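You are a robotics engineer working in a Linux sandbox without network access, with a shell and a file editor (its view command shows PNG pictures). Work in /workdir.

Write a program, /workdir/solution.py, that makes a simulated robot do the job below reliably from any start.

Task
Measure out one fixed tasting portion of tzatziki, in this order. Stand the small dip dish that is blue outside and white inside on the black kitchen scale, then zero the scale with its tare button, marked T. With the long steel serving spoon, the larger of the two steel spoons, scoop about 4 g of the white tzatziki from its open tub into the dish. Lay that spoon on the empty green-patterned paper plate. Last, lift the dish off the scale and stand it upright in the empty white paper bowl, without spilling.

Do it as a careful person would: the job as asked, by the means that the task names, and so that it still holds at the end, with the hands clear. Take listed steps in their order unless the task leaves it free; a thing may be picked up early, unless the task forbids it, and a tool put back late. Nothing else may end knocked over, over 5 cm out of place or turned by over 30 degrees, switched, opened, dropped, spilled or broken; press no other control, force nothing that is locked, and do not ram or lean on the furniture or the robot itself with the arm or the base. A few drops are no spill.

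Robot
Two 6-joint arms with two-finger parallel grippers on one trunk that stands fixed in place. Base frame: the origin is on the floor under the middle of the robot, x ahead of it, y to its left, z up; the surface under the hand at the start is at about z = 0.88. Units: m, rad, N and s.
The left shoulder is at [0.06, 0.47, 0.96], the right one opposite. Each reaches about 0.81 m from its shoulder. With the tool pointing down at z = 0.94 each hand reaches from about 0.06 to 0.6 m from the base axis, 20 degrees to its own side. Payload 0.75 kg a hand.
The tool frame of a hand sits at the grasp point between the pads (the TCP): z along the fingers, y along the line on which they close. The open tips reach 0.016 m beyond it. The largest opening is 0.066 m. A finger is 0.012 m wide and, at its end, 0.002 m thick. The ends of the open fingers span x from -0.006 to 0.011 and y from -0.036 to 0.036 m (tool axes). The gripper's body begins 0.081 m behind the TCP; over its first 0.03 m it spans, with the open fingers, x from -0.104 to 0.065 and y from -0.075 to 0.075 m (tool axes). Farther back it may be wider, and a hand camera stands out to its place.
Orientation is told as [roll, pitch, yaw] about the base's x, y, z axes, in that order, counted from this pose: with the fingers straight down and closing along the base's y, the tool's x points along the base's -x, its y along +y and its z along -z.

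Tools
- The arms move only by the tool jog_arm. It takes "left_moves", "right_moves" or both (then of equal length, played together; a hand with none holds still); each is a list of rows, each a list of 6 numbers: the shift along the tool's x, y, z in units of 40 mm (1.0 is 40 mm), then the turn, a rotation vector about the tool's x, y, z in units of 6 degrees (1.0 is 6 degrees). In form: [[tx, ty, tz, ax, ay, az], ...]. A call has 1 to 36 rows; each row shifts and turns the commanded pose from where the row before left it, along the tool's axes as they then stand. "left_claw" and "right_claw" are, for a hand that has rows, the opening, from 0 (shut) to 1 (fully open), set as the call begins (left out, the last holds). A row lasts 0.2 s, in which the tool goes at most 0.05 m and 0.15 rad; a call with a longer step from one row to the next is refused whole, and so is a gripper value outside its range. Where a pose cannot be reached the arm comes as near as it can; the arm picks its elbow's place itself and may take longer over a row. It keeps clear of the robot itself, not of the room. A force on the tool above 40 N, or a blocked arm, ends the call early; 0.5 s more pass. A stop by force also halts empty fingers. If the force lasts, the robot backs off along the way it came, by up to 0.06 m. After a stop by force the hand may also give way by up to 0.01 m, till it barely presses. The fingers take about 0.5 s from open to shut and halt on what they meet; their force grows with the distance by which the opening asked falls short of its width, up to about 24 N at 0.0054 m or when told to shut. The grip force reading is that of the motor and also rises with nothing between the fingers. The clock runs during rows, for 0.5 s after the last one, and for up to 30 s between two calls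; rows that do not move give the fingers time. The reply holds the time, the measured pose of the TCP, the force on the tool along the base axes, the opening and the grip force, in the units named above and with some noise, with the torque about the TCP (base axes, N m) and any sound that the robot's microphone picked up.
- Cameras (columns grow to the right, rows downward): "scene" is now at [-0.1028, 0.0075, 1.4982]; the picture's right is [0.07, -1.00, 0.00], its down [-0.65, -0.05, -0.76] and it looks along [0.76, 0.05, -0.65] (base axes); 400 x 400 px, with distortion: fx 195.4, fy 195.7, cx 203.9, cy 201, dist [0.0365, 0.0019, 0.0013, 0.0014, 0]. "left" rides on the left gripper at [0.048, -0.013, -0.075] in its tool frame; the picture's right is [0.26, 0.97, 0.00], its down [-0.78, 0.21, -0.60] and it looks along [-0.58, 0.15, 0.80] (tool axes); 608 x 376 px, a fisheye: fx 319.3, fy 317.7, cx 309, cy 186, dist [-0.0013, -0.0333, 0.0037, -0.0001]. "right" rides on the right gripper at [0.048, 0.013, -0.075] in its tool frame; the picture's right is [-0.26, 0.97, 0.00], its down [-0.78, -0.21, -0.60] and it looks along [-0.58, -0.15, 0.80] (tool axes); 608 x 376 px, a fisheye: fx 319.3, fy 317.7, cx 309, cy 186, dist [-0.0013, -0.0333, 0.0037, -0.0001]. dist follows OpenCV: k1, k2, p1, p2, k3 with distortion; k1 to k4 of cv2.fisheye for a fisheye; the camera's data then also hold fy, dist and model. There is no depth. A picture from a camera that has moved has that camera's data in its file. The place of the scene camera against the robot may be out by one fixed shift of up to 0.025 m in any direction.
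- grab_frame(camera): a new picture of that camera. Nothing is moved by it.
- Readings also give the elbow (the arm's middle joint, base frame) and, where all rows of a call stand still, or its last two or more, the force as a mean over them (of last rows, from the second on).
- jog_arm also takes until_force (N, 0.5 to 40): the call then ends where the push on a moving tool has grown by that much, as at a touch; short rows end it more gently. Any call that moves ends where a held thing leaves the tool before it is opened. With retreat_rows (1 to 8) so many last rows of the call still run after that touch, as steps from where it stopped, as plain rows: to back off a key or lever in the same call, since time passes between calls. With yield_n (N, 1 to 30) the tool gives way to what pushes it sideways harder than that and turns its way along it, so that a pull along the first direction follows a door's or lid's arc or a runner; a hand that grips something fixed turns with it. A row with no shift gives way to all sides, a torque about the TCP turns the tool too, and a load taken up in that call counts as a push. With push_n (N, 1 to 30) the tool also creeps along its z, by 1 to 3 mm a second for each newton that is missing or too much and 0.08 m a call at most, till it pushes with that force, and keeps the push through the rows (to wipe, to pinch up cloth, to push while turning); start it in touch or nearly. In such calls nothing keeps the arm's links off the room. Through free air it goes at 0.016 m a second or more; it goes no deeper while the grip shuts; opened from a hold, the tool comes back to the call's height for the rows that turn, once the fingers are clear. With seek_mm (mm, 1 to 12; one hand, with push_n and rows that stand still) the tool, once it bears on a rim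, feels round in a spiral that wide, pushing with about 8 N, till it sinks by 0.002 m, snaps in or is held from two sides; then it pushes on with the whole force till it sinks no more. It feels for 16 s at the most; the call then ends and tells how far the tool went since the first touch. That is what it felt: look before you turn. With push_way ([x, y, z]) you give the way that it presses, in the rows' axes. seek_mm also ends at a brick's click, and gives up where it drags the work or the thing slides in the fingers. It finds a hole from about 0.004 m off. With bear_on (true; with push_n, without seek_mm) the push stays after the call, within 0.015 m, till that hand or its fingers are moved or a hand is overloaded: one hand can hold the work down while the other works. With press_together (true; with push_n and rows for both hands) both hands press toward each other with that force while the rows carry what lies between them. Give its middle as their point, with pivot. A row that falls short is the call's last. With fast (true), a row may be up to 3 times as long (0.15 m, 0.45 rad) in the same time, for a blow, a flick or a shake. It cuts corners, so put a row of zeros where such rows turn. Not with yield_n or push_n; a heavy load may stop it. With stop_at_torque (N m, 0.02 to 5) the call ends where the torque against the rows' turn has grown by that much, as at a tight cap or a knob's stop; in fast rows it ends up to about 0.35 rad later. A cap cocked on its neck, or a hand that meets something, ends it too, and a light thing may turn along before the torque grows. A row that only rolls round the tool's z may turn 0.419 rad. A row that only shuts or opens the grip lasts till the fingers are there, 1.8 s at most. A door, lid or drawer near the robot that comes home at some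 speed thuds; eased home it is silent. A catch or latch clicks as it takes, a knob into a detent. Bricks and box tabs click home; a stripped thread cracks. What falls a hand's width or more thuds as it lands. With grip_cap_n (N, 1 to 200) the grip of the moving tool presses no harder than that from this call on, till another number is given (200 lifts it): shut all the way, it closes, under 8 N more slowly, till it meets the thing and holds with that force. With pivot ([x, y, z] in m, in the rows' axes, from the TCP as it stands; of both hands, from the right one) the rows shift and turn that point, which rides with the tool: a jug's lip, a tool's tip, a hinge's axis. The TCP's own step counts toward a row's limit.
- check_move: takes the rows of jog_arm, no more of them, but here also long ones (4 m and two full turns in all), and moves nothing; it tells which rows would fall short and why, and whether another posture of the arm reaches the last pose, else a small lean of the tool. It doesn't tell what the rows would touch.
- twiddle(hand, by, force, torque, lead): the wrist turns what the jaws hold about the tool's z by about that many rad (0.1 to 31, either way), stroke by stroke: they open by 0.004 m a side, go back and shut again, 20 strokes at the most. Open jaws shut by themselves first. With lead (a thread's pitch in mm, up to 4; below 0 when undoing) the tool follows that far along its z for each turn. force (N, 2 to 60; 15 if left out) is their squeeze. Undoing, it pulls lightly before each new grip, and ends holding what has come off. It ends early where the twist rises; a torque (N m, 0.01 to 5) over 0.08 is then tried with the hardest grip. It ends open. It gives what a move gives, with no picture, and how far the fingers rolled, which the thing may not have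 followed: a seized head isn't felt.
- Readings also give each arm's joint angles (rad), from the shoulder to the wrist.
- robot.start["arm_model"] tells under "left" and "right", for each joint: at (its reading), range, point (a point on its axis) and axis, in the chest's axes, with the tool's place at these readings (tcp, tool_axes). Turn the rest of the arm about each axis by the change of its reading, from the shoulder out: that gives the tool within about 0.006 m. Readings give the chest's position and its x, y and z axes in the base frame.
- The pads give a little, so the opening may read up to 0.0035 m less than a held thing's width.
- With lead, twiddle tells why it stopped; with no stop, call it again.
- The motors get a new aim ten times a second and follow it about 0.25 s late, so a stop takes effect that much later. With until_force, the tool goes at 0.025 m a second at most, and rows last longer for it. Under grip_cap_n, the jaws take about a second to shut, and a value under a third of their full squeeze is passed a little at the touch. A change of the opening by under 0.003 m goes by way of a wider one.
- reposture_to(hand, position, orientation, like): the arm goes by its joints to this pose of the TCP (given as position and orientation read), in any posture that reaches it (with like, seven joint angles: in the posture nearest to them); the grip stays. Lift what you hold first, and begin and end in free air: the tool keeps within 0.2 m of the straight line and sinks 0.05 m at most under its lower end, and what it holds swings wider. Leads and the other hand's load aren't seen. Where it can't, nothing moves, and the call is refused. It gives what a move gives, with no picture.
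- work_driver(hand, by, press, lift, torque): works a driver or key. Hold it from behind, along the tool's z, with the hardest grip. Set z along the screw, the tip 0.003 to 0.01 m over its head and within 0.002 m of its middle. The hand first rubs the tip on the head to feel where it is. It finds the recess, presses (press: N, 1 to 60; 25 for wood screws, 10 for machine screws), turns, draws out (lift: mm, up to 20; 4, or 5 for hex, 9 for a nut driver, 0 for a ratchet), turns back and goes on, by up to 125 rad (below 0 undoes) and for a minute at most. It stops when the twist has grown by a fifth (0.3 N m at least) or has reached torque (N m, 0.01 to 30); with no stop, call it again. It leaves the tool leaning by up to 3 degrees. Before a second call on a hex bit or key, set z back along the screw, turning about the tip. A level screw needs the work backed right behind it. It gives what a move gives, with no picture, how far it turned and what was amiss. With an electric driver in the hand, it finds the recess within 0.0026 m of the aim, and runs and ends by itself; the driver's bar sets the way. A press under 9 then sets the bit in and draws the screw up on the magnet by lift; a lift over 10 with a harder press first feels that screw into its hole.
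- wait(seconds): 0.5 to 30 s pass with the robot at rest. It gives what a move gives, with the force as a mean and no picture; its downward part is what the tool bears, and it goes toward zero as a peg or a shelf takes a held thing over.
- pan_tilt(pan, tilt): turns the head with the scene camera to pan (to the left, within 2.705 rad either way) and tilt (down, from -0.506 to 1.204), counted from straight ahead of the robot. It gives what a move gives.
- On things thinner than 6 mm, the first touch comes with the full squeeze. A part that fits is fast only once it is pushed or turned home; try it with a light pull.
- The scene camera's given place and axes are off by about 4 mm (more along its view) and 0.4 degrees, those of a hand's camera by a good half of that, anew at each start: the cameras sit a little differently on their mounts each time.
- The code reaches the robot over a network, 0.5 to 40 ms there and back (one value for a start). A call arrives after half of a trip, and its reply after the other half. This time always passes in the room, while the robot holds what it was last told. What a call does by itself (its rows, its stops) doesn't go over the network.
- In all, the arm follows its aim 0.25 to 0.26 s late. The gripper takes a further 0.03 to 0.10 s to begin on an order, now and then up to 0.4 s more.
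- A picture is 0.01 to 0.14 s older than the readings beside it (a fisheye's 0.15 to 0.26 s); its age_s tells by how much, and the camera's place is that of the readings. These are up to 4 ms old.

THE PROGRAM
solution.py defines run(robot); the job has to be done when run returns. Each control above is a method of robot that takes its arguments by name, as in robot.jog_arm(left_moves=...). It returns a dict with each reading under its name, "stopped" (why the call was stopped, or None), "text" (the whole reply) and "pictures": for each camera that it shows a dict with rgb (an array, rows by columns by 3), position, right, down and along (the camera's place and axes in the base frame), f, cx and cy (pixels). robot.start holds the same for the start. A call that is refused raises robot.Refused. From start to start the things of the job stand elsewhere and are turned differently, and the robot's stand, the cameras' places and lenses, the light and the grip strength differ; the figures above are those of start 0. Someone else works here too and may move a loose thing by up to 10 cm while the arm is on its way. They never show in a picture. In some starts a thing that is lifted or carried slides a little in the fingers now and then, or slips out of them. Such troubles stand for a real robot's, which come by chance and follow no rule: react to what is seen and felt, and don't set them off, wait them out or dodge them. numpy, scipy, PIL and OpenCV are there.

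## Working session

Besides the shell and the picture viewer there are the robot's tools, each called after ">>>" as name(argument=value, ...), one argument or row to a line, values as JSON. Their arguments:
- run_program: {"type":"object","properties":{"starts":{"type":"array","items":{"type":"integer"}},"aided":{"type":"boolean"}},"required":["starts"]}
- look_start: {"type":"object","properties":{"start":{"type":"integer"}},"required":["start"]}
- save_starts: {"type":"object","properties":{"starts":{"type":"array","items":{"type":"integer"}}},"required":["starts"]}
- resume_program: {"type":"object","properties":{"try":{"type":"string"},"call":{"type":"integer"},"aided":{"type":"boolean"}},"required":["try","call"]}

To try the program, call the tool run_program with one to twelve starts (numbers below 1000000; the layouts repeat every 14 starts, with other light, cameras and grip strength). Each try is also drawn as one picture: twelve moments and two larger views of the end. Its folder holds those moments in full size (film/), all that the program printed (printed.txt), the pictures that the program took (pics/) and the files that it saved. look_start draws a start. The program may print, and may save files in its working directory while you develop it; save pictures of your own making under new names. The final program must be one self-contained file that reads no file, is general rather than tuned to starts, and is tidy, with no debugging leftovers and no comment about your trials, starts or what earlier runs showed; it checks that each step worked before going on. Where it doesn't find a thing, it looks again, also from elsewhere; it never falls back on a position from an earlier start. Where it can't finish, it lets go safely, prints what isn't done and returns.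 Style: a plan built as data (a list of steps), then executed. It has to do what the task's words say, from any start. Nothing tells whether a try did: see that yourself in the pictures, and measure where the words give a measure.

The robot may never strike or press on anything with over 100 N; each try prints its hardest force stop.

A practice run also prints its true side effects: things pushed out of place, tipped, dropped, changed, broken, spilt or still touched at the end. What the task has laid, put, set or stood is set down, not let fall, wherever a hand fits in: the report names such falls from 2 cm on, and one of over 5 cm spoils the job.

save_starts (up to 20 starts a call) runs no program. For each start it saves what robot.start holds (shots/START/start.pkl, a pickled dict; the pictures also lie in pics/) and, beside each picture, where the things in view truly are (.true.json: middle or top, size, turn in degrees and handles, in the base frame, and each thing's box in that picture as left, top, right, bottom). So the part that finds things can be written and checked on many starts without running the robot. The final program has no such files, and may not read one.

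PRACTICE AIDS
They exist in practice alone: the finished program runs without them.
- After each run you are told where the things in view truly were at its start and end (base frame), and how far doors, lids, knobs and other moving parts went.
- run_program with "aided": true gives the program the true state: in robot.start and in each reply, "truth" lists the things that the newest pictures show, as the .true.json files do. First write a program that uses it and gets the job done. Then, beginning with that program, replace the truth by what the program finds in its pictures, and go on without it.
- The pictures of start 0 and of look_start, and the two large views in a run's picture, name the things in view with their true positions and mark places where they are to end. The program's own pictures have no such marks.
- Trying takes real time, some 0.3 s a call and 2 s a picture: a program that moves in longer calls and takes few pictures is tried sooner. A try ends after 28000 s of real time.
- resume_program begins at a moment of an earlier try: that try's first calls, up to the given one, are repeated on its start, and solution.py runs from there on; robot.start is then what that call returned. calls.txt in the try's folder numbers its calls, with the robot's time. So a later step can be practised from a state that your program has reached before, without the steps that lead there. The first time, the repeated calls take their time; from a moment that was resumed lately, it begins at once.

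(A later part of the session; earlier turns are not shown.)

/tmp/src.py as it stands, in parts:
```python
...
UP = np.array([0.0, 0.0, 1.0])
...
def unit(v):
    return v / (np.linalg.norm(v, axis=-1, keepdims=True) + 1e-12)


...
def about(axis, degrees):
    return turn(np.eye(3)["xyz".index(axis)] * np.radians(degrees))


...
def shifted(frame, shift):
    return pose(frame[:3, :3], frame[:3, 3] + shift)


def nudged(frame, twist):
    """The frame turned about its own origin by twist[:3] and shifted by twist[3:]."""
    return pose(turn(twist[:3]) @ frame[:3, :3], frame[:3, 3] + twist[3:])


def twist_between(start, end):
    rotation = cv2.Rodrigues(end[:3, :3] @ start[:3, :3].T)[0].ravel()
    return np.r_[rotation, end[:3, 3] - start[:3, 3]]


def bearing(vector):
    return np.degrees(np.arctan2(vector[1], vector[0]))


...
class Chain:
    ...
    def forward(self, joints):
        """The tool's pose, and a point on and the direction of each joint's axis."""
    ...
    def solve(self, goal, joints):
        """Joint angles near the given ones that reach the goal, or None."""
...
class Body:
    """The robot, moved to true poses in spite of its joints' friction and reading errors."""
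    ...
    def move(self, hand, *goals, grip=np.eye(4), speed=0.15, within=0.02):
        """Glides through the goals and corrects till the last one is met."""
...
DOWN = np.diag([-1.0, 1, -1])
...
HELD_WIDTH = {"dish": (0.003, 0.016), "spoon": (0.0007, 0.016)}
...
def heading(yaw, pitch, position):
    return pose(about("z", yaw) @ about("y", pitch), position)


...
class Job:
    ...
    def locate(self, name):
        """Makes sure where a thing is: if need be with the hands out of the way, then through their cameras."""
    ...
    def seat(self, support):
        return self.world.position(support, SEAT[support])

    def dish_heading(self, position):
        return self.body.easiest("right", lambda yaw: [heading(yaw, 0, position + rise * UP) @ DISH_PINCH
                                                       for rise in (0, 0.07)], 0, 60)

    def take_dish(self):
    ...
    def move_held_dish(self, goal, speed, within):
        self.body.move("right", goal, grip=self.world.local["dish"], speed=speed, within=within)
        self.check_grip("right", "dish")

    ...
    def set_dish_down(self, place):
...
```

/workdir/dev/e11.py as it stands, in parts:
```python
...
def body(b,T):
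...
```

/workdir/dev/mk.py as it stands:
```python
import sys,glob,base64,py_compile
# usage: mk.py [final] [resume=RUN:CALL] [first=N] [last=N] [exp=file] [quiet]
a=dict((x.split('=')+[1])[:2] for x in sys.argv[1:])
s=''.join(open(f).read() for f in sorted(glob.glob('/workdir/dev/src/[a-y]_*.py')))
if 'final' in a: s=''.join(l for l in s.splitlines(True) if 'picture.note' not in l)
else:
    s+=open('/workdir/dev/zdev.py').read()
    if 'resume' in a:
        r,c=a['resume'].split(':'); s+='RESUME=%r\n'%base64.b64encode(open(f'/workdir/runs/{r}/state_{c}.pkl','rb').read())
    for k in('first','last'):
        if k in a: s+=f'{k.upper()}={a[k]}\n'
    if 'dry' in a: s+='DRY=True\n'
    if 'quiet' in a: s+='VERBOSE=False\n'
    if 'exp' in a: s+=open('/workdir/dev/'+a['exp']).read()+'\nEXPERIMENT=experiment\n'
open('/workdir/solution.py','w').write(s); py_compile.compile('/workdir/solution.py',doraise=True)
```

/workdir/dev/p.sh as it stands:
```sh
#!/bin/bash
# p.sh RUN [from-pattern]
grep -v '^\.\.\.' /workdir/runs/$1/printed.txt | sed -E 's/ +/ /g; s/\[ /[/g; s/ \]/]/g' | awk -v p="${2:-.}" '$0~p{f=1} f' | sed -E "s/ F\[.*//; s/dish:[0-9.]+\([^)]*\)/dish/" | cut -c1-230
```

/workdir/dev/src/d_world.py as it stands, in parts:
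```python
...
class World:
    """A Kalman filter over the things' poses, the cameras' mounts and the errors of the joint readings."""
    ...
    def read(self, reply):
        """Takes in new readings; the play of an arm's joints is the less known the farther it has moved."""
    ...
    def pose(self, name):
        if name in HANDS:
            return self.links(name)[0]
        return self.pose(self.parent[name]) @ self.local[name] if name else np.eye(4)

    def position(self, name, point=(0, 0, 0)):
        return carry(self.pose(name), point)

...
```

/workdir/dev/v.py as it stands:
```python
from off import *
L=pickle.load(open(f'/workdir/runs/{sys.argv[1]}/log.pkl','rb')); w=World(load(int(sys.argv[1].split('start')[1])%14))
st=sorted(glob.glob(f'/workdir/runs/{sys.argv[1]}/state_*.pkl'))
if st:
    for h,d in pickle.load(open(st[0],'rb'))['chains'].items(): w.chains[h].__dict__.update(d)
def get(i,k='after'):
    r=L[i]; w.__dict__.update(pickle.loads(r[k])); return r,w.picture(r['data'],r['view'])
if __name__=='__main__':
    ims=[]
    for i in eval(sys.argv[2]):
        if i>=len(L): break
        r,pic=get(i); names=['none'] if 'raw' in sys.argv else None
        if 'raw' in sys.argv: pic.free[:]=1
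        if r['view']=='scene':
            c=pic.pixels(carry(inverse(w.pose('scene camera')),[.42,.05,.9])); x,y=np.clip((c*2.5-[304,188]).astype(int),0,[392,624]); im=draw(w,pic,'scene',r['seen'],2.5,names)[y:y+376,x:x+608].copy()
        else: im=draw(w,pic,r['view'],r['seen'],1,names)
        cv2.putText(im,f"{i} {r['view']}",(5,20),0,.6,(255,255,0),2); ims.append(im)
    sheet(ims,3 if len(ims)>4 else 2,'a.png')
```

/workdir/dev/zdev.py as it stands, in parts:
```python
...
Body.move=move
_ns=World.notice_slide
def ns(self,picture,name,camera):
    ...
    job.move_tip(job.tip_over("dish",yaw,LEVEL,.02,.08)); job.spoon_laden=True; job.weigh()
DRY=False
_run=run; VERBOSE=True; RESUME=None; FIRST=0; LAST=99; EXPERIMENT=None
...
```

View /workdir/runs/039_start4/film.png

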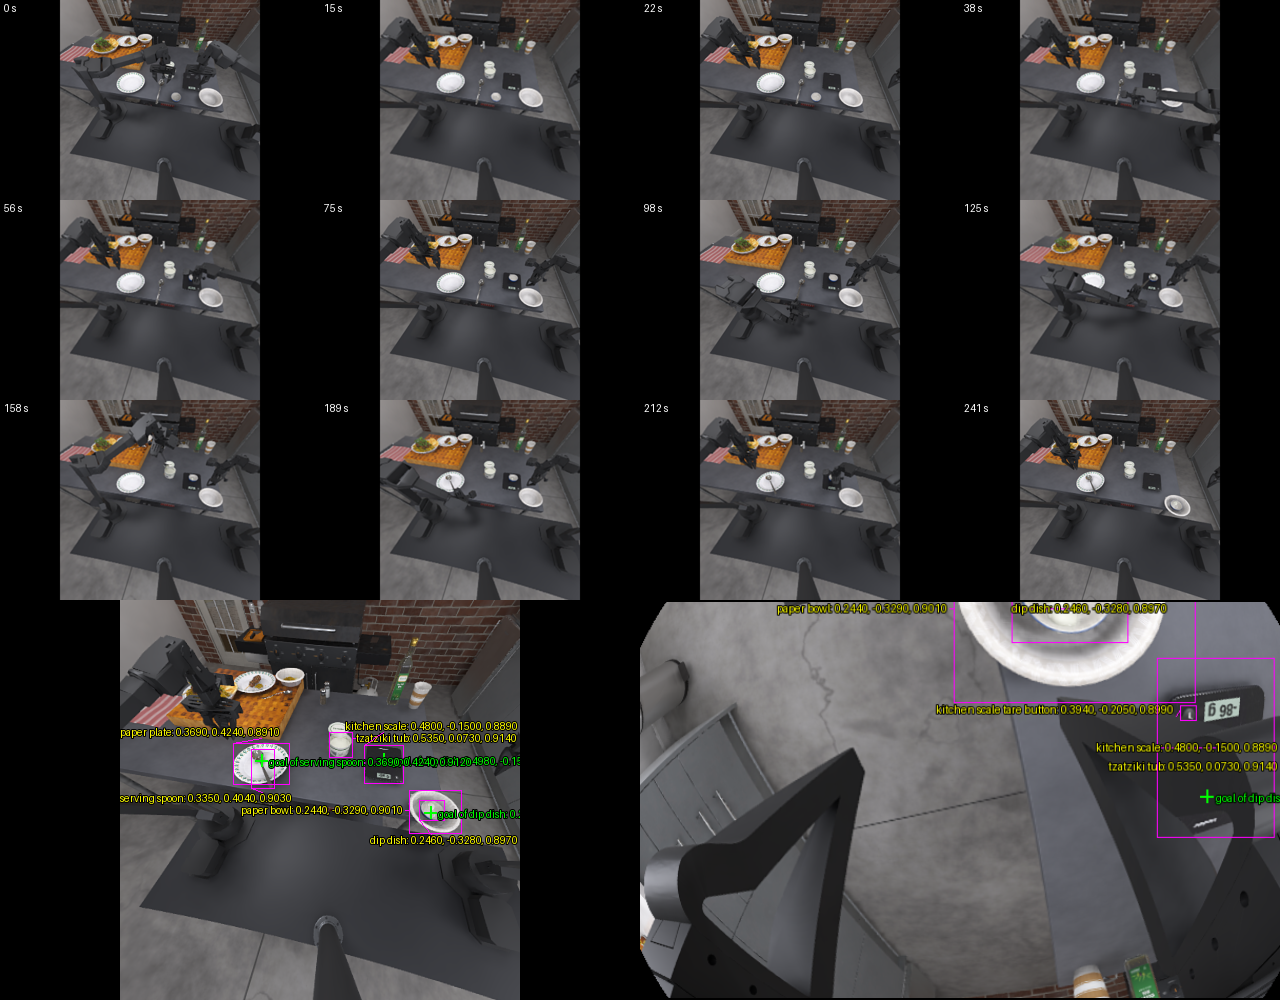

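```bash
cd /workdir/dev; cat > x1.py <<'E'
def experiment(job):
    job.locate('bowl'); job.locate('dish'); job.take_dish(); w=job.world
    place=heading(job.dish_heading(job.seat('bowl')),0,job.seat('bowl')); here=w.pose('dish')
    a=heading(bearing(here[:3,0]),0,[*here[:2,3],.942]); job.move_held_dish(a,.05,.005); b=pose(place[:3,:3],[*place[:2,3],.942]); t=twist_between(a,b)
    for i in range(1,9):
        job.move_held_dish(nudged(a,t*i/8),.07,.03); r=job.body.robot.grab_frame(camera='scene'); T={x['name']:x for x in r['truth']}
        print(i,[(n,T[n]['centre'],T[n].get('tilt')) for n in('dip dish','paper bowl') if n in T])
E
python3 mk.py resume=039_start4:150 exp=x1.py; ./p.sh 039_start6 | head -24 | cut -c1-150; ./p.sh 039_start5 | sed -n '/checkpoint move_dish/,/checkpoint set_dish/p' | cut -c1-150
```

```text
## checkpoint survey call 0 t 0.0 real 0
 m c1 left n1 to[281.1 72.3 1060.] miss[-0.3 0.5 -0.2][0.2 0.1 -0.] w65.9
 m c2 left n1 to[270. 420. 1120.] miss[-1.4 2. -2.1][-1. -0.3 0.1] w65.9
 m c3 right n1 to[270. -420. 1120.] miss[1.6 -1.1 2.][0.4 -0.6 -0.1] w65.9
 L0 c4 t6 scene 
 SEARCH scene plate (array([344.6, 322.5, 880.]), '')
 SEARCH scene bowl (array([306.9, -320.3, 880.]), '')
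 SEARCH scene tub False
 SEARCH scene dish (array([279.2, -158.8, 880.]), '')
 SEARCH scene scale (array([474.5, -178.8, 880.]), '')
 SEARCH scene spoon (array([303.6, 102. , 880.]), '')
 L1 c5 t6 scene plate:1.00 bowl:1.00 dish scale:0.85 spoon:0.74(tip[-5. -1.7 0.6] yaw0.1 pitch-0.0/0)
 SEARCH scene tub False
 m c6 left n1 to[360. 300. 1130.] miss[-0.1 -4.3 -2.6][0.2 0.5 0.2] w65.9
 L2 c7 t12 left plate:1.00
 SEARCH left tub False
Trying to find the things: the left arm fell short.
 m c10 left n1 to[270. 420. 1120.] miss[-0.2 0.1 0.4][-0.6 -0.3 -0.2] w65.9
## checkpoint survey call 10 t 19.1 real 37
 L3 c11 t19 scene plate:1.00 bowl:1.00 dish scale:0.85 spoon:0.75(tip[-4.8 -1.8 0.6] yaw0.1 pitch-0.0/0)
 SEARCH scene tub False
 L4 c12 t19 scene plate:1.00 bowl:1.00 dish scale:0.85 spoon:0.73(tip[-4.8 -1.9 0.6] yaw0.1 pitch-0.0/0)
 SEARCH scene tub False
 m c13 left n1 to[360. 300. 1130.] miss[1.1 -1.4 -3.9][0.7 0.9 0.1] w65.9
## checkpoint move_dish call 5 t 5.5 real 26
 L3 c6 t6 scene plate:1.00 bowl:1.00 tub:0.88 dish scale:0.85 spoon:0.80(tip[-3.5 -1.5 0.7] yaw-0.0 pitch-0.1/0)
 L4 c7 t6 scene plate:1.00 bowl:1.00 tub:0.88 dish scale:0.85 spoon:0.81(tip[-3.6 -1.4 0.7] yaw0.0 pitch-0.1/0)
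 m c8 right n1 to[235.3 -122.3 1017.4] miss[-2.7 0.7 -3.1][-1.2 -0.7 0.2] w66.0
 L5 c9 t15 right plate:1.00 dish scale:0.89 spoon:0.81(tip[-0.8 -0.9 0.9] yaw0.1 pitch-0.3/0)
 m c10 right n1 to[229.9 -125.6 939.8] miss[2.6 1.4 1.6][0.3 -0.2 0.3] w66.0
 L6 c11 t16 right dish scale:0.80 spoon:0.87(tip[0.3 -1.6 0.5] yaw-0.0 pitch-0.2/0)
 m c13 right n1 to[230.9 -125.7 935.9] miss[-0.6 -0.9 0.3][0. -0. -0.1] w30.0
 m c14 right n1 to[239.1 -125.7 909.2] miss[0.2 -0.9 -1.2][-0. -0.1 -0.] w30.0
 m c16 right n1 to[239.3 -123.6 929.9] miss[-0.1 -1.1 -4.1][-0.4 0.6 -0.4] w7.4
 L7 c17 t24 right dish scale:0.75
 m c18 right n1 to[276.9 -127.8 921.] miss[-0.8 1.1 2.7][0.5 -0.2 -0.] w2.0
Trying to stand the dish on the scale: the dish isn't in the fingers.
 m c21 right n1 to[212.5 -125. 995.3] miss[-0.5 -0.4 -1.8][0.1 0.2 0.3] w25.9
 m c22 right n1 to[212. -125.4 1060.] miss[-1.4 0.3 0.3][0. 0.2 0.1] w25.9
 m c23 right n1 to[270. -420. 1120.] miss[1.5 0.3 1.6][1.1 -0.7 0.] w25.9
## checkpoint move_dish call 23 t 36.5 real 76
 L8 c24 t36 scene plate:1.00 bowl:1.00 tub:0.88 dish scale:0.83 spoon:0.78(tip[0. -1.6 0.5] yaw0.0 pitch-0.2/0)
 L9 c25 t36 scene plate:1.00 bowl:1.00 tub:0.88 dish scale:0.84 spoon:0.78(tip[-0.1 -1.6 0.6] yaw-0.0 pitch-0.2/0)
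 m c27 right n1 to[239.5 -129.1 1017.7] miss[-1.1 2.1 0.7][-0.6 -1. 0.1] w65.9
 L10 c28 t44 right plate:1.00 dish scale:0.90 spoon:0.87(tip[0.1 -1.3 0.5] yaw0.0 pitch-0.2/0)
 m c29 right n1 to[238.5 -129. 940.] miss[1.2 0.3 2.1][0.4 -0. 0.1] w65.9
 L11 c30 t45 right dish scale:0.82 spoon:0.88(tip[0.2 -1.6 0.3] yaw0.0 pitch-0.2/0)
 m c32 right n1 to[239.7 -129.1 936.1] miss[-0.6 -0.3 0.3][0.1 -0.1 -0.3] w29.9
 m c33 right n1 to[247.9 -129.1 909.3] miss[-0.9 0.6 -0.2][-0. 0.1 0.2] w29.9
 m c35 right n1 to[247.5 -125.6 929.5] miss[-1.1 -2.3 -1.4][-0.3 0.7 -0.1] w7.4
 L12 c36 t52 right dish scale:0.74
 m c37 right n1 to[284.6 -131.1 921.] miss[0.8 1.4 1.1][0.2 -0.2 0.] w7.4
 m c38 right n1 to[488.6 -150.5 921.] miss[-1.7 -0. -0.9][0.3 0.2 -0.1] w7.4
 L13 c39 t57 right dish scale:0.56
 L14 c40 t57 scene plate:1.00 bowl:1.00 tub:0.86 [dish 0.3]([-0.5 0.4 0.1] tilt1/0) scale:0.68 spoon:0.75(tip[-0. -1.7 0.4] yaw0.0 pitch-0.2/0)
## checkpoint set_dish_down call 40 t 57.2 real 124
## checkpoint move_dish call 135 t 190.8 real 732
 L48 c136 t191 scene plate:0.99 bowl:1.00 tub:0.86 dish scale:0.82 spoon:0.84(tip[-1.5 -2.2 0.3] yaw-0.2 pitch5.6/6)
 L49 c137 t191 scene plate:0.99 bowl:1.00 tub:0.86 dish scale:0.82 spoon:0.85(tip[-1.5 -2.2 0.2] yaw-0.2 pitch5.7/6)
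 m c138 right n1 to[442.9 -148.6 1035.2] miss[-2.1 3.6 -3.1][-0.6 0.3 0.1] w66.0
 L50 c139 t195 right plate:1.00 tub:0.89 dish scale:0.83 spoon:0.79(tip[-2.5 -2.6 0.1] yaw-0.2 pitch5.9/6)
 m c140 right n1 to[442.4 -148.5 957.1] miss[-0.9 0.6 0.8][0.1 -0.3 0.] w66.0
 L51 c141 t196 right tub:0.90 dish scale:0.81
 m c143 right n1 to[443.2 -148.7 953.3] miss[-0.6 0.3 -1.][-0.1 0.3 -0.] w30.0
 m c147 right n4 to[451.4 -148.7 926.6] miss[-0.5 0.7 -0.2][0.1 0.2 -0.1] w30.0
 m c149 right n1 to[452.1 -145.7 949.1] miss[0.1 -0.3 -4.][-0.2 0. -0.] w7.3
 L52 c150 t206 right dish scale:0.66
 m c151 right n1 to[489.6 -150.7 942.] miss[-1.3 -0.1 0.7][-0.1 0.3 0.3] w7.3
 m c153 right n2 to[302.1 -289.2 942.] miss[-0.9 -0.2 -2.][-0.2 0.2 0.1] w7.3
 L53 c154 t213 right [bowl 0.3] dish
 L54 c155 t213 scene plate:0.99 bowl:0.75 tub:0.86 [dish 0.6]([-1.1 -0.5 0.2] tilt2/2) scale:0.83 spoon:0.86(tip[-2.2 -2.7 0.1] yaw-0.2 pitch6.0/6)
## checkpoint set_dish_down call 155 t 212.6 real 798
```

>>> resume_program(
  try="039_start4",
  call=150,
  aided=true,
)

```text
start 4: the program ran to its end; ended at 227 s after 31 calls; force stops 0; side effects: oil dish is still touched; picture: runs/040_start4/film.png
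truly, at the start (base frame, m): dip dish middle [0.265, -0.018, 0.895], turned -133.0 degrees; kitchen scale pan top [0.498, -0.15, 0.898], turned -90.0 degrees; kitchen scale tare button middle [0.394, -0.205, 0.899], slid to -0.0 (shut 0.0, open 0.002); serving spoon middle [0.315, 0.133, 0.89], turned 0.0 degrees; tzatziki tub middle [0.535, 0.073, 0.914], turned 0.0 degrees; paper plate middle [0.36, 0.418, 0.891], turned -116.0 degrees; paper bowl middle [0.31, -0.29, 0.901], turned -90.0 degrees; kitchen scale middle [0.48, -0.15, 0.889], turned -90.0 degrees
truly, at the end (base frame, m): dip dish middle [0.31, -0.288, 0.961], turned -131.0 degrees; kitchen scale pan top [0.498, -0.15, 0.898], turned -90.0 degrees; kitchen scale tare button middle [0.394, -0.205, 0.899], slid to -0.0 (shut 0.0, open 0.002); serving spoon middle [0.335, 0.404, 0.903], turned 38.0 degrees; tzatziki tub middle [0.535, 0.073, 0.914], turned 0.0 degrees; paper plate middle [0.369, 0.424, 0.891], turned -114.0 degrees; paper bowl middle [0.31, -0.29, 0.901], turned -90.0 degrees; kitchen scale middle [0.48, -0.15, 0.889], turned -90.0 degrees
truly, parts that move: kitchen scale tare button slides from 0 (shut) to 2 (open) mm: -0 at the start, -0 to 2 on the way, -0 at the end
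 -0.29, 0.901], 0)]
    m c176 right n1 to[ 351.8 -254.9  942. ] miss[0.2 0.2 1.5][ 0.2 -0.  -0.3] w8.3 F[11.0, 11.0, -0.3]
6 [('dip dish', [0.357, -0.253, 0.961], 5), ('paper bowl', [0.31, -0.29, 0.901], 0)]
    m c178 right n1 to[ 328.3 -272.1  942. ] miss[-0.6  0.1 -0.2][ 0.2 -0.1 -0.1] w8.3 F[9.9, 10.9, -0.9]
7 [('dip dish', [0.333, -0.271, 0.96], 5), ('paper bowl', [0.31, -0.29, 0.901], 0)]
    m c180 right n1 to[ 304.7 -289.3  942. ] miss[0.3 0.1 1.4][ 0.2 -0.1  0.1] w8.3 F[9.8, 10.8, -1.1]
8 [('dip dish', [0.31, -0.288, 0.961], 5), ('paper bowl', [0.31, -0.29, 0.901], 0)]
END real 754
.........................................................................................................................................................................................................................................................................................................................................................................................................................................................................................................................................................................................................................................................................................................................................................................................................................................................................................................................................................................................................................................................................................................................................................................................................................................................................................................................................................................................................................................................................................................................................................................................................................................................................................................................................................................................................................................................................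...................................................................................................
```

```bash
cd /workdir/dev; cat > ih.py <<'E'
import sys
from v import *
for i in eval(sys.argv[2]):
    r,pic=get(i); t=r['truth'].get('dip dish')
    print(i,r['view'],'w%.1f'%(w.opening['right']*1000),'tcp',w.position('right')*1000,t and (t['centre'],t.get('tilt'),t['yaw']), 'local',w.local['dish'][:3,3]*1000 if w.parent['dish'] else None, r['truth'].get('paper bowl',{}).get('centre'))
E
python3 ih.py 039_start4 "range(55,64)"; python3 ih.py 039_start5 "range(6,14)"; python3 v.py 039_start4 "[58,59,60,61]" raw; sed -n '163,170p' /workdir/runs/039_start4/calls.txt
```

```text
55 scene w65.8 tcp [ 270.72 -422.78 1121.04] ([0.496, -0.153, 0.913], 0, -133.0) local None [0.31, -0.29, 0.901]
56 right w65.8 tcp [ 443.21 -146.92 1030.55] ([0.496, -0.153, 0.913], 0, -133.0) local None [0.31, -0.29, 0.901]
57 right w65.8 tcp [ 442.12 -150.07  962.21] ([0.496, -0.153, 0.913], 0, -133.0) local None [0.31, -0.29, 0.901]
58 right w9.0 tcp [ 451.44 -148.64  947.2 ] ([0.498, -0.153, 0.931], 7, -132.0) local [  2.91 -28.77  42.02] [0.31, -0.29, 0.901]
59 right w3.2 tcp [ 258.78 -287.31  965.25] ([0.308, -0.291, 0.954], 8, -135.0) local [  3.7  -28.21  41.53] [0.239, -0.327, 0.901]
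60 scene w3.2 tcp [ 258.77 -287.32  965.24] ([0.308, -0.291, 0.954], 8, -135.0) local [  3.7  -28.21  41.53] [0.239, -0.327, 0.901]
61 right w3.2 tcp [ 199.77 -312.62  976.68] ([0.244, -0.326, 0.961], 3, -149.0) local [  3.43 -30.08  43.68] [0.239, -0.327, 0.901]
62 scene w3.2 tcp [ 199.76 -312.64  976.67] ([0.244, -0.327, 0.961], 3, -149.0) local [  3.43 -30.08  43.68] [0.239, -0.327, 0.901]
63 right w66.0 tcp [ 182.45 -309.49 1015.  ] ([0.246, -0.328, 0.897], 0, -150.0) local None [0.244, -0.329, 0.901]
6 right w66.0 tcp [ 231.8  -120.83  942.07] ([0.288, -0.125, 0.895], 0, 168.0) local None [0.31, -0.29, 0.901]
7 right w7.4 tcp [ 238.81 -124.32  924.48] ([0.288, -0.127, 0.907], 8, 167.0) local [  3.1  -27.72  41.11] [0.31, -0.29, 0.901]
8 scene w25.9 tcp [ 271.01 -419.34 1121.6 ] ([0.297, -0.129, 0.895], 0, 166.0) local None [0.31, -0.29, 0.901]
9 scene w25.9 tcp [ 271.07 -419.36 1121.63] ([0.297, -0.129, 0.895], 0, 166.0) local None [0.31, -0.29, 0.901]
10 right w65.9 tcp [ 238.47 -124.31 1019.3 ] ([0.297, -0.129, 0.895], 0, 166.0) local None [0.31, -0.29, 0.901]
11 right w65.9 tcp [ 239.45 -125.49  942.64] ([0.297, -0.129, 0.895], 0, 166.0) local None [0.31, -0.29, 0.901]
12 right w7.4 tcp [ 246.15 -128.04  927.07] ([0.297, -0.13, 0.909], 8, 167.0) local [  2.97 -27.95  41.42] [0.31, -0.29, 0.901]
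13 right w7.4 tcp [ 445.7  -147.63  946.69] ([0.498, -0.151, 0.934], 0, 166.0) local [  2.96 -27.76  41.79] [0.31, -0.29, 0.901]
163 214.7 s jog_arm
164 214.7 s grab_frame
165 216.2 s jog_arm
166 220.4 s jog_arm
167 221.3 s jog_arm
168 221.3 s grab_frame
169 221.5 s grab_frame
170 223.0 s jog_arm
```

View /workdir/view/a.png

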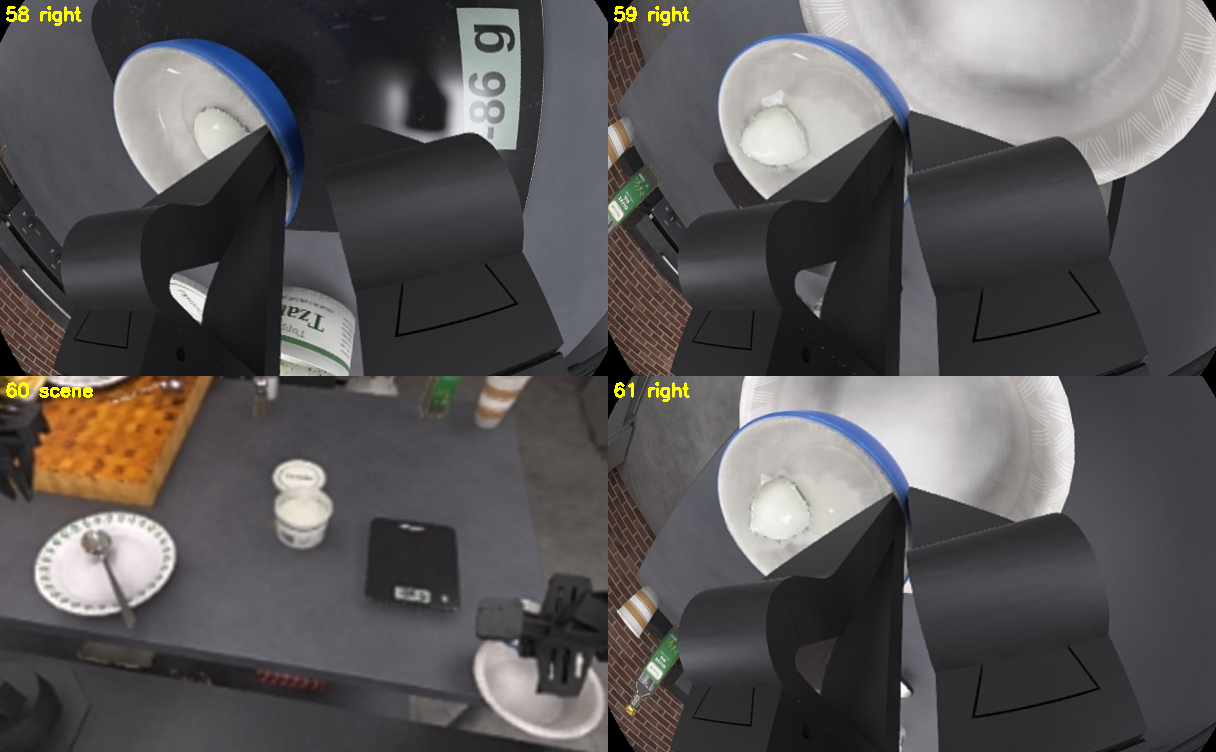

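```bash
cd /workdir/dev; cat > x1.py <<'E'
def T_(job,cam='scene'):
    r=job.body.robot.grab_frame(camera=cam); T={x['name']:x for x in r['truth']}; d=T.get('dip dish')
    return 'w%.1f'%(job.world.opening['right']*1000), d and (d['centre'],d.get('tilt'),d['yaw'])
def experiment(job):
    global DISH_PINCH,VERBOSE
    VERBOSE=False; HELD_WIDTH['dish']=(.0007,.02)
    w,b=job.world,job.body
    for lean,x,z in((17,-.04,.029),(17,-.041,.035),(17,-.038,.024),(28,-.0405,.029),(36,-.041,.029)):
        DISH_PINCH=pose(about("y", -lean) @ about("z", 90) @ DOWN, (x, 0, z))
        job.locate('dish'); job.take_dish(); print('GRIP',lean,z,T_(job,'right'))
        p=job.lifted_from['dish']; job.move_held_dish(shifted(p,.05*UP),.05,.004); print('   level',T_(job,'right'))
        if lean==17 and z==.029:
            c=w.position('right'); eye=c+[-0.02,.17,0.0]; al=unit(c-eye); ri=unit(np.cross(al,UP)); cam=pose(np.array([ri,np.cross(al,ri),al]).T@about('x',-20),eye+[0,0,.03])
            try: b.move('left',shifted(cam,[0,.05,.08]),cam,grip=w.local['left camera'])
            except Trouble as t: print(t)
        b.robot.grab_frame(camera='left')
        for sp in(.1,.24):
            b.move('right',*[shifted(p,d) for d in([0,0,.07],[0,0,.045],[.02,0,.05],[-.02,0,.05],[0,.02,.05],[0,-.02,.05],[0,0,.05])],grip=w.local['dish'],speed=sp); print('   shaken',sp,T_(job,'right'))
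        job.set_dish_down(p)
E
python3 mk.py resume=039_start5:5 exp=x1.py
```

```text
(no output)
```

>>> resume_program(
  try="039_start5",
  call=5,
  aided=true,
)

```text
start 5: the program ran to its end; ended at 40 s after 24 calls; force stops 2, the hardest at 40 N; side effects: oil dish is still touched; picture: runs/041_start5/film.png
truly, at the start (base frame, m): dip dish middle [0.288, -0.125, 0.895], turned 168.0 degrees; kitchen scale pan top [0.498, -0.15, 0.898], turned -90.0 degrees; kitchen scale tare button middle [0.394, -0.205, 0.899], slid to -0.0 (shut 0.0, open 0.002); serving spoon middle [0.315, 0.133, 0.89], turned 0.0 degrees; tzatziki tub middle [0.552, 0.069, 0.914], turned -179.0 degrees; paper plate middle [0.366, 0.341, 0.891], turned -87.0 degrees; paper bowl middle [0.31, -0.29, 0.901], turned -90.0 degrees; kitchen scale middle [0.48, -0.15, 0.889], turned -90.0 degrees
truly, at the end (base frame, m): dip dish middle [0.29, -0.124, 0.914], turned 165.0 degrees; kitchen scale pan top [0.498, -0.15, 0.898], turned -90.0 degrees; kitchen scale tare button middle [0.394, -0.205, 0.899], slid to -0.0 (shut 0.0, open 0.002); serving spoon middle [0.315, 0.133, 0.89], turned 0.0 degrees; tzatziki tub middle [0.552, 0.069, 0.914], turned -179.0 degrees; paper plate middle [0.366, 0.341, 0.891], turned -87.0 degrees; paper bowl middle [0.31, -0.29, 0.901], turned -90.0 degrees; kitchen scale middle [0.48, -0.15, 0.889], turned -90.0 degrees
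truly, parts that move: kitchen scale tare button slides from 0 (shut) to 2 (open) mm: -0 at the start, -0 to -0 on the way, -0 at the end
le "solution.py", line 757, in play
    self.order(hand, self.robot.jog_arm, **{f"{hand}_moves": rows[first:first + 36]}, **options)
    ~~~~~~~~~~^^^^^^^^^^^^^^^^^^^^^^^^^^^^^^^^^^^^^^^^^^^^^^^^^^^^^^^^^^^^^^^^^^^^^^^^^^^^^^^^^^
  File "solution.py", line 752, in order
    raise Trouble(f"the {hand} arm didn't finish its move ({stopped})")
<run_path>.Trouble: the right arm didn't finish its move (stopped in row 3 (right hand): the force on the tool passed its limit at 40 N (the readings are from after the stop) (hand on the other arm); the commanded pose is now the measured one)
END real 95
..............................................................................................................................................................................................................................................................................................................................................................................................................................................................................................................................................................................................................................................................................................................................................................................................................................................................................................................................................................................................................................................................................................................................................................................................................................................................................................................................................................................................................................................................................................................................................................................................................................................................................................................................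..............................................................................................................................................................................................................................................
```

```bash
cd /workdir/dev; grep -E "GRIP|level|shaken|arm|Error|Trouble" /workdir/runs/041_start5/printed.txt; ls /workdir/runs/041_start5/pics | grep left.png
```

```text
GRIP 17 0.029 ('w7.3', ([0.289, -0.127, 0.911], 6, 167.0))
   level ('w2.2', ([0.287, -0.125, 0.943], 8, 166.0))
the left arm didn't finish its move (stopped in row 21 (left hand): the force on the tool passed its limit at 40 N (the readings are from after the stop); the commanded pose is now the measured one)
   shaken 0.1 ('w2.0', ([0.289, -0.128, 0.934], 9, 166.0))
   shaken 0.24 ('w2.0', ([0.291, -0.125, 0.945], 9, 165.0))
  STOPPED 29 stopped in row 3 (right hand): the force on the tool passed its limit at 40 N (the readings are from after the stop) (hand on the other arm); the commanded pose is now the measured one
    self.order(hand, self.robot.jog_arm, **{f"{hand}_moves": rows[first:first + 36]}, **options)
    raise Trouble(f"the {hand} arm didn't finish its move ({stopped})")
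<run_path>.Trouble: the right arm didn't finish its move (stopped in row 3 (right hand): the force on the tool passed its limit at 40 N (the readings are from after the stop) (hand on the other arm); the commanded pose is now the measured one)
026_left.png
```

```bash
cd /workdir/dev; python3 - <<'E'
s=open('x1.py').read()
a=s.index("        if lean==17 and z==.029:"); b=s.index("        for sp in")
open('x1.py','w').write(s[:a]+s[b:])
E
python3 mk.py resume=039_start5:5 exp=x1.py; ls /workdir/runs/041_start5/pics | grep png | tr '\n' ' '
```

```text
006_right.png 007_scene.png 010_right.png 012_right.png 020_right.png 021_right.png 024_right.png 026_left.png 029_right.png 031_right.png 
```

>>> resume_program(
  try="039_start5",
  call=5,
  aided=true,
)

```text
start 5: the program ran to its end; ended at 46 s after 29 calls; force stops 0; side effects: none; picture: runs/042_start5/film.png
truly, at the start (base frame, m): dip dish middle [0.288, -0.125, 0.895], turned 168.0 degrees; kitchen scale pan top [0.498, -0.15, 0.898], turned -90.0 degrees; kitchen scale tare button middle [0.394, -0.205, 0.899], slid to -0.0 (shut 0.0, open 0.002); serving spoon middle [0.315, 0.133, 0.89], turned 0.0 degrees; tzatziki tub middle [0.552, 0.069, 0.914], turned -179.0 degrees; paper plate middle [0.366, 0.341, 0.891], turned -87.0 degrees; paper bowl middle [0.31, -0.29, 0.901], turned -90.0 degrees; kitchen scale middle [0.48, -0.15, 0.889], turned -90.0 degrees
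truly, at the end (base frame, m): dip dish middle [0.281, -0.128, 0.895], turned 173.0 degrees; kitchen scale pan top [0.498, -0.15, 0.898], turned -90.0 degrees; kitchen scale tare button middle [0.394, -0.205, 0.899], slid to -0.0 (shut 0.0, open 0.002); serving spoon middle [0.315, 0.133, 0.89], turned 0.0 degrees; tzatziki tub middle [0.552, 0.069, 0.914], turned -179.0 degrees; paper plate middle [0.366, 0.341, 0.891], turned -87.0 degrees; paper bowl middle [0.31, -0.29, 0.901], turned -90.0 degrees; kitchen scale middle [0.48, -0.15, 0.889], turned -90.0 degrees
truly, parts that move: kitchen scale tare button slides from 0 (shut) to 2 (open) mm: -0 at the start, -0 to -0 on the way, -0 at the end
e 1456, in move
    c=self.robot.calls; _move(self,hand,*goals,grip=grip,**k); m=twist_between(goals[-1],self.world.pose(hand)@grip); r=self.robot.last
                        ~~~~~^^^^^^^^^^^^^^^^^^^^^^^^^^^^^^^^
  File "solution.py", line 787, in move
    self.glide(hand, goals, grip, speed)
    ~~~~~~~~~~^^^^^^^^^^^^^^^^^^^^^^^^^^
  File "solution.py", line 783, in glide
    self.play(hand, rows + [[0] * 6])
    ~~~~~~~~~^^^^^^^^^^^^^^^^^^^^^^^^
  File "solution.py", line 761, in play
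    raise Trouble(f"the {hand} arm fell short")
<run_path>.Trouble: the right arm fell short
END real 108
............................................................................................................................................................................................................................................................................................................................................................................................................................................................................................................................................................................................................................................................................................................................................................................................................................................................................................................................................................................................................................................................................................................................................................................................................................................................................................................................................................................................................................................................................................................................................................................................................................................................................................................................................................................................................................................................................................................................................................................
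```

```bash
cd /workdir/dev; grep -E "GRIP|level|shaken|arm|Error|Trouble" /workdir/runs/042_start5/printed.txt
```

```text
GRIP 17 0.029 ('w7.1', ([0.29, -0.127, 0.911], 4, 167.0))
   level ('w2.0', ([0.289, -0.125, 0.944], 6, 167.0))
   shaken 0.1 ('w2.0', ([0.288, -0.124, 0.944], 6, 167.0))
   shaken 0.24 ('w2.0', ([0.292, -0.127, 0.942], 6, 167.0))
    raise Trouble(f"the {hand} arm fell short")
<run_path>.Trouble: the right arm fell short
```

View /workdir/runs/041_start5/pics/026_left.png

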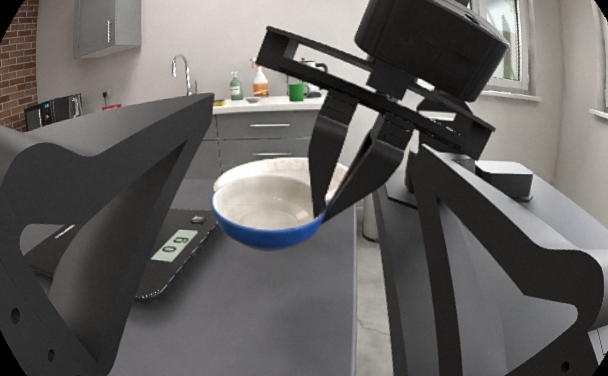

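```bash
cd /workdir/dev; ./p.sh 042_start5 | sed -n '/checkpoint set_dish/,$p' | cut -c1-160 | head -24; tail -4 /workdir/runs/042_start5/calls.txt
```

```text
## checkpoint set_dish_down call 23 t 30.6 real 75
Traceback (most recent call last):
 File "solution.py", line 1509, in run
 if EXPERIMENT: return EXPERIMENT(job)
 ~~~~~~~~~~^^^^^
 File "solution.py", line 1531, in experiment
 job.set_dish_down(p)
 ~~~~~~~~~~~~~~~~~^^^
 File "solution.py", line 1487, in g
 checkpoint(job,name); return f(job,*a,**k)
 ~^^^^^^^^^^^^
 File "solution.py", line 1028, in set_dish_down
 self.rise("right", TABLE + 0.13)
 ~~~~~~~~~^^^^^^^^^^^^^^^^^^^^^^^
 File "solution.py", line 946, in rise
 self.body.move(hand, self.body.within_reach(hand, shifted(here, UP * (height - here[2, 3]))))
 ~~~~~~~~~~~~~~^^^^^^^^^^^^^^^^^^^^^^^^^^^^^^^^^^^^^^^^^^^^^^^^^^^^^^^^^^^^^^^^^^^^^^^^^^^^^^^
 File "solution.py", line 1456, in move
 c=self.robot.calls; _move(self,hand,*goals,grip=grip,**k); m=twist_between(goals[-1],self.world.pose(hand)@grip); r=self.robot.last
 ~~~~~^^^^^^^^^^^^^^^^^^^^^^^^^^^^^^^^
 File "solution.py", line 787, in move
 self.glide(hand, goals, grip, speed)
 ~~~~~~~~~~^^^^^^^^^^^^^^^^^^^^^^^^^^
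 File "solution.py", line 783, in glide
31 41.1 s jog_arm
32 43.0 s jog_arm
33 44.5 s jog_arm
34 45.8 s jog_arm
```

```bash
cd /workdir/dev; python3 - <<'E'
s=open('zdev.py').read()
s=s.replace("_ns=World.notice_slide","""_play=Body.play
def play(self,hand,rows,**k):
    aim=self.aim[hand]
    try: _play(self,hand,rows,**k)
    except Trouble:
        w=self.world; print('  FELL aim',aim[:3,3]*1000,'miss',twist_between(aim,w.chains[hand].forward(w.joints[hand])[0])*[57,57,57,1e3,1e3,1e3],'q',np.degrees(w.joints[hand]),'aimed',(lambda q:q is not None and np.degrees(q))(w.chains[hand].solve(aim,w.joints[hand])),self.robot.last['text'][:400].replace('\\n',' | ')); raise
Body.play=play
_ns=World.notice_slide""")
open('zdev.py','w').write(s)
E
cp x1.py x_grip.py; cat > x1.py <<'E'
def experiment(job):
    HELD_WIDTH['dish']=(.0007,.02); job.set_dish_down(job.lifted_from['dish'])
E
python3 mk.py resume=042_start5:23 exp=x1.py; ls ../runs/042_start5
```

```text
calls.txt
film
film.png
log.pkl
pics
printed.txt
solution.py
state_23.pkl
```

>>> resume_program(
  try="042_start5",
  call=28,
  aided=true,
)

```text
start 5: the program ran to its end; ended at 38 s after 1 calls; force stops 1, the hardest at 40 N; side effects: oil dish is still touched; picture: runs/043_start5/film.png
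truly, at the start (base frame, m): dip dish middle [0.288, -0.125, 0.895], turned 168.0 degrees; kitchen scale pan top [0.498, -0.15, 0.898], turned -90.0 degrees; kitchen scale tare button middle [0.394, -0.205, 0.899], slid to -0.0 (shut 0.0, open 0.002); serving spoon middle [0.315, 0.133, 0.89], turned 0.0 degrees; tzatziki tub middle [0.552, 0.069, 0.914], turned -179.0 degrees; paper plate middle [0.366, 0.341, 0.891], turned -87.0 degrees; paper bowl middle [0.31, -0.29, 0.901], turned -90.0 degrees; kitchen scale middle [0.48, -0.15, 0.889], turned -90.0 degrees
truly, at the end (base frame, m): dip dish middle [0.295, -0.119, 0.901], turned 165.0 degrees; kitchen scale pan top [0.498, -0.15, 0.898], turned -90.0 degrees; kitchen scale tare button middle [0.394, -0.205, 0.899], slid to -0.0 (shut 0.0, open 0.002); serving spoon middle [0.315, 0.133, 0.89], turned 0.0 degrees; tzatziki tub middle [0.552, 0.069, 0.914], turned -179.0 degrees; paper plate middle [0.366, 0.341, 0.891], turned -87.0 degrees; paper bowl middle [0.31, -0.29, 0.901], turned -90.0 degrees; kitchen scale middle [0.48, -0.15, 0.889], turned -90.0 degrees
truly, parts that move: kitchen scale tare button slides from 0 (shut) to 2 (open) mm: -0 at the start, -0 to -0 on the way, -0 at the end
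^^^^^^^^^^^^^^^^^^^
  File "solution.py", line 757, in play
    self.order(hand, self.robot.jog_arm, **{f"{hand}_moves": rows[first:first + 36]}, **options)
    ~~~~~~~~~~^^^^^^^^^^^^^^^^^^^^^^^^^^^^^^^^^^^^^^^^^^^^^^^^^^^^^^^^^^^^^^^^^^^^^^^^^^^^^^^^^^
  File "solution.py", line 752, in order
    raise Trouble(f"the {hand} arm didn't finish its move ({stopped})")
<run_path>.Trouble: the right arm didn't finish its move (stopped in row 5 (right hand): the force on the tool passed its limit at 40 N (the readings are from after the stop); the commanded pose is now the measured one)
END real 72
.........................................................................................................................................................................................................................................................................................................................................................................................................................................................................................................................................................................................................................................................................................................................................................................................................................................................................................................................................................................................................................................................................................................................................................................................................................................................................................................................................................................................................................................................................................................................................................................................................................................................................................................................................................................................................................................................................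...................................................................................................
```

```bash
cd /workdir/dev; ./p.sh 043_start5 | head; grep FELL /workdir/runs/043_start5/printed.txt; cat /workdir/runs/042_start5/calls.txt | tr '\n' ';'
```

```text
## checkpoint set_dish_down call 23 t 37.0 real 69
 STOPPED 24 stopped in row 5 (right hand): the force on the tool passed its limit at 40 N (the readings are from after the stop); the commanded pose is now the measured one
 FELL aim [237.6 -112.4 913.5] miss [3.1 -2.4 0.4 5.9 3.9 -5.6] q [73.1 8.5 113.2 -27.8 49.3 0.2] aimed [73.1 8.7 110.8 -24.1 54.4 -3.5] time: 38.4 | left_position: [0.2662, 0.4217, 1.1188] | left_orientation: [-0.014, 0.002, 0.00
Traceback (most recent call last):
 File "solution.py", line 1516, in run
 if EXPERIMENT: return EXPERIMENT(job)
 ~~~~~~~~~~^^^^^
 File "solution.py", line 1526, in experiment
 HELD_WIDTH['dish']=(.0007,.02); job.set_dish_down(job.lifted_from['dish'])
 ~~~~~~~~~~~~~~~~~^^^^^^^^^^^^^^^^^^^^^^^^^
1 3.1 s jog_arm;2 5.5 s jog_arm;3 5.5 s grab_frame;4 9.1 s grab_frame;5 9.4 s grab_frame;6 9.4 s grab_frame;7 14.7 s jog_arm;8 14.7 s grab_frame;9 16.2 s jog_arm;10 16.2 s grab_frame;11 18.2 s jog_arm;12 19.1 s jog_arm;13 20.6 s jog_arm;14 22.1 s jog_arm;15 23.4 s jog_arm;16 23.4 s grab_frame;17 23.6 s grab_frame;18 25.1 s jog_arm;19 25.1 s grab_frame;20 28.5 s jog_arm;21 28.5 s grab_frame;22 30.6 s jog_arm;23 30.6 s grab_frame;24 32.5 s jog_arm;25 33.4 s jog_arm;26 34.8 s jog_arm;27 35.9 s jog_arm;28 37.0 s jog_arm;29 38.1 s jog_arm;30 39.2 s jog_arm;31 41.1 s jog_arm;32 43.0 s jog_arm;33 44.5 s jog_arm;34 45.8 s jog_arm;
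```

```bash
cd /workdir/dev; ./p.sh 042_start5 | head -12 | cut -c1-200
```

```text
 L0 c6 t9 scene plate:1.00 bowl:1.00 tub:0.88 dish scale:0.85 spoon:0.81(tip[-3.6 -1.6 0.7] yaw-0.0 pitch-0.1/0)
 L1 c8 t15 right plate:1.00 dish scale:0.89 spoon:0.87(tip[-0.1 -0.9 0.7] yaw0.2 pitch-0.2/0)
 L2 c10 t16 right dish scale:0.81 spoon:0.87(tip[0.5 -1.7 0.5] yaw0.1 pitch-0.1/0)
 L3 c16 t23 right dish scale:0.71
GRIP 17 0.029 ('w7.1', ([0.29, -0.127, 0.911], 4, 167.0))
 level ('w2.0', ([0.289, -0.125, 0.944], 6, 167.0))
 shaken 0.1 ('w2.0', ([0.288, -0.124, 0.944], 6, 167.0))
 shaken 0.24 ('w2.0', ([0.292, -0.127, 0.942], 6, 167.0))
## checkpoint set_dish_down call 23 t 30.6 real 75
Traceback (most recent call last):
 File "solution.py", line 1509, in run
 if EXPERIMENT: return EXPERIMENT(job)
```

>>> resume_program(
  try="042_start5",
  call=23,
  aided=true,
)

```text
start 5: the program ran to its end; ended at 46 s after 11 calls; force stops 0; side effects: none; picture: runs/044_start5/film.png
truly, at the start (base frame, m): dip dish middle [0.288, -0.125, 0.895], turned 168.0 degrees; kitchen scale pan top [0.498, -0.15, 0.898], turned -90.0 degrees; kitchen scale tare button middle [0.394, -0.205, 0.899], slid to -0.0 (shut 0.0, open 0.002); serving spoon middle [0.315, 0.133, 0.89], turned 0.0 degrees; tzatziki tub middle [0.552, 0.069, 0.914], turned -179.0 degrees; paper plate middle [0.366, 0.341, 0.891], turned -87.0 degrees; paper bowl middle [0.31, -0.29, 0.901], turned -90.0 degrees; kitchen scale middle [0.48, -0.15, 0.889], turned -90.0 degrees
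truly, at the end (base frame, m): dip dish middle [0.28, -0.127, 0.895], turned 171.0 degrees; kitchen scale pan top [0.498, -0.15, 0.898], turned -90.0 degrees; kitchen scale tare button middle [0.394, -0.205, 0.899], slid to -0.0 (shut 0.0, open 0.002); serving spoon middle [0.315, 0.133, 0.89], turned 0.0 degrees; tzatziki tub middle [0.552, 0.069, 0.914], turned -179.0 degrees; paper plate middle [0.366, 0.341, 0.891], turned -87.0 degrees; paper bowl middle [0.31, -0.29, 0.901], turned -90.0 degrees; kitchen scale middle [0.48, -0.15, 0.889], turned -90.0 degrees
truly, parts that move: kitchen scale tare button slides from 0 (shut) to 2 (open) mm: -0 at the start, -0 to -0 on the way, -0 at the end
world.pose(hand)@grip); r=self.robot.last
                        ~~~~~^^^^^^^^^^^^^^^^^^^^^^^^^^^^^^^^
  File "solution.py", line 787, in move
    self.glide(hand, goals, grip, speed)
    ~~~~~~~~~~^^^^^^^^^^^^^^^^^^^^^^^^^^
  File "solution.py", line 783, in glide
    self.play(hand, rows + [[0] * 6])
    ~~~~~~~~~^^^^^^^^^^^^^^^^^^^^^^^^
  File "solution.py", line 1462, in play
    try: _play(self,hand,rows,**k)
         ~~~~~^^^^^^^^^^^^^^^^^^^^
  File "solution.py", line 761, in play
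    raise Trouble(f"the {hand} arm fell short")
<run_path>.Trouble: the right arm fell short
END real 85
............................................................................................................................................................................................................................................................................................................................................................................................................................................................................................................................................................................................................................................................................................................................................................................................................................................................................................................................................................................................................................................................................................................................................................................................................................................................................................................................................................................................................................................................................................................................................................................................................................................................................................................................................................................................................................................................................................................................................................................
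```

```bash
cd /workdir/dev; grep -E "^ +(m |FELL|STOP)" /workdir/runs/044_start5/printed.txt | sed -E 's/ +/ /g' | cut -c1-260
```

```text
 m c25 right n2 to[ 279.1 -125.6 888.1] miss[-0.2 0.6 -0.4][-0.1 -0.2 -0.2] w2.0 F[0.5, 2.6, 4.9]
 m c30 right n5 to[ 279.1 -125.6 878.1] miss[-1.5 2.1 1. ][ 0.1 -0.1 0.4] w4.0 F[-4.2, -3.3, 24.0]
 m c33 right n2 to[ 224.3 -121.2 947.4] miss[-4.2 -2. 1.2][0.1 0.5 0.7] w23.0 F[-2.3, -7.3, -5.2]
 FELL aim [ 222.9 -109.2 1023.7] miss [ 2.3 -3.1 1.2 -6.6 -12.1 -11.7] q [ 76.1 -1.1 103.3 -21.2 70.3 -9.4] aimed [ 74.4 2.9 95.4 -17.9 76.5 -12.7] time: 46.1 | left_position: [0.2661, 0.4215, 1.1193] | left_orientation: [-0.014, 0.0, 0.002] | left_wrist_force
```

```bash
cd /workdir/dev; python3 - <<'E'
s=open('zdev.py').read()
s=s.replace("""    try: _play(self,hand,rows,**k)
""","""    try:
        _play(self,hand,rows,**k)
        if LAGS: print('      lag',self.robot.calls,hand,twist_between(aim,self.world.chains[hand].forward(self.world.joints[hand])[0])*[57,57,57,1e3,1e3,1e3],np.degrees(self.lag[hand]),'F',self.robot.last[hand+'_wrist_force'],[t for t in self.robot.last['text'].split('\\n') if ':' not in t[:22]][:3])
""").replace("DRY=False","DRY=False; LAGS=False")
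open('zdev.py','w').write(s)
E
cat > x1.py <<'E'
LAGS=True
def experiment(job):
    HELD_WIDTH['dish']=(.0007,.02); job.set_dish_down(job.lifted_from['dish'])
E
python3 mk.py resume=042_start5:23 exp=x1.py
```

```text
(no output)
```

>>> resume_program(
  try="042_start5",
  call=23,
  aided=true,
)

```text
start 5: the program ran to its end; ended at 46 s after 11 calls; force stops 0; side effects: none; picture: runs/045_start5/film.png
truly, at the start (base frame, m): dip dish middle [0.288, -0.125, 0.895], turned 168.0 degrees; kitchen scale pan top [0.498, -0.15, 0.898], turned -90.0 degrees; kitchen scale tare button middle [0.394, -0.205, 0.899], slid to -0.0 (shut 0.0, open 0.002); serving spoon middle [0.315, 0.133, 0.89], turned 0.0 degrees; tzatziki tub middle [0.552, 0.069, 0.914], turned -179.0 degrees; paper plate middle [0.366, 0.341, 0.891], turned -87.0 degrees; paper bowl middle [0.31, -0.29, 0.901], turned -90.0 degrees; kitchen scale middle [0.48, -0.15, 0.889], turned -90.0 degrees
truly, at the end (base frame, m): dip dish middle [0.279, -0.127, 0.895], turned 171.0 degrees; kitchen scale pan top [0.498, -0.15, 0.898], turned -90.0 degrees; kitchen scale tare button middle [0.394, -0.205, 0.899], slid to -0.0 (shut 0.0, open 0.002); serving spoon middle [0.315, 0.133, 0.89], turned 0.0 degrees; tzatziki tub middle [0.552, 0.069, 0.914], turned -179.0 degrees; paper plate middle [0.366, 0.341, 0.891], turned -87.0 degrees; paper bowl middle [0.31, -0.29, 0.901], turned -90.0 degrees; kitchen scale middle [0.48, -0.15, 0.889], turned -90.0 degrees
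truly, parts that move: kitchen scale tare button slides from 0 (shut) to 2 (open) mm: -0 at the start, -0 to -0 on the way, -0 at the end
[-1],self.world.pose(hand)@grip); r=self.robot.last
                        ~~~~~^^^^^^^^^^^^^^^^^^^^^^^^^^^^^^^^
  File "solution.py", line 787, in move
    self.glide(hand, goals, grip, speed)
    ~~~~~~~~~~^^^^^^^^^^^^^^^^^^^^^^^^^^
  File "solution.py", line 783, in glide
    self.play(hand, rows + [[0] * 6])
    ~~~~~~~~~^^^^^^^^^^^^^^^^^^^^^^^^
  File "solution.py", line 1463, in play
    _play(self,hand,rows,**k)
    ~~~~~^^^^^^^^^^^^^^^^^^^^
  File "solution.py", line 761, in play
    raise Trouble(f"the {hand} arm fell short")
<run_path>.Trouble: the right arm fell short
END real 36
..............................................................................................................................................................................................................................................................................................................................................................................................................................................................................................................................................................................................................................................................................................................................................................................................................................................................................................................................................................................................................................................................................................................................................................................................................................................................................................................................................................................................................................................................................................................................................................................................................................................................................................................................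..............................................................................................................................................................................................................................................
```

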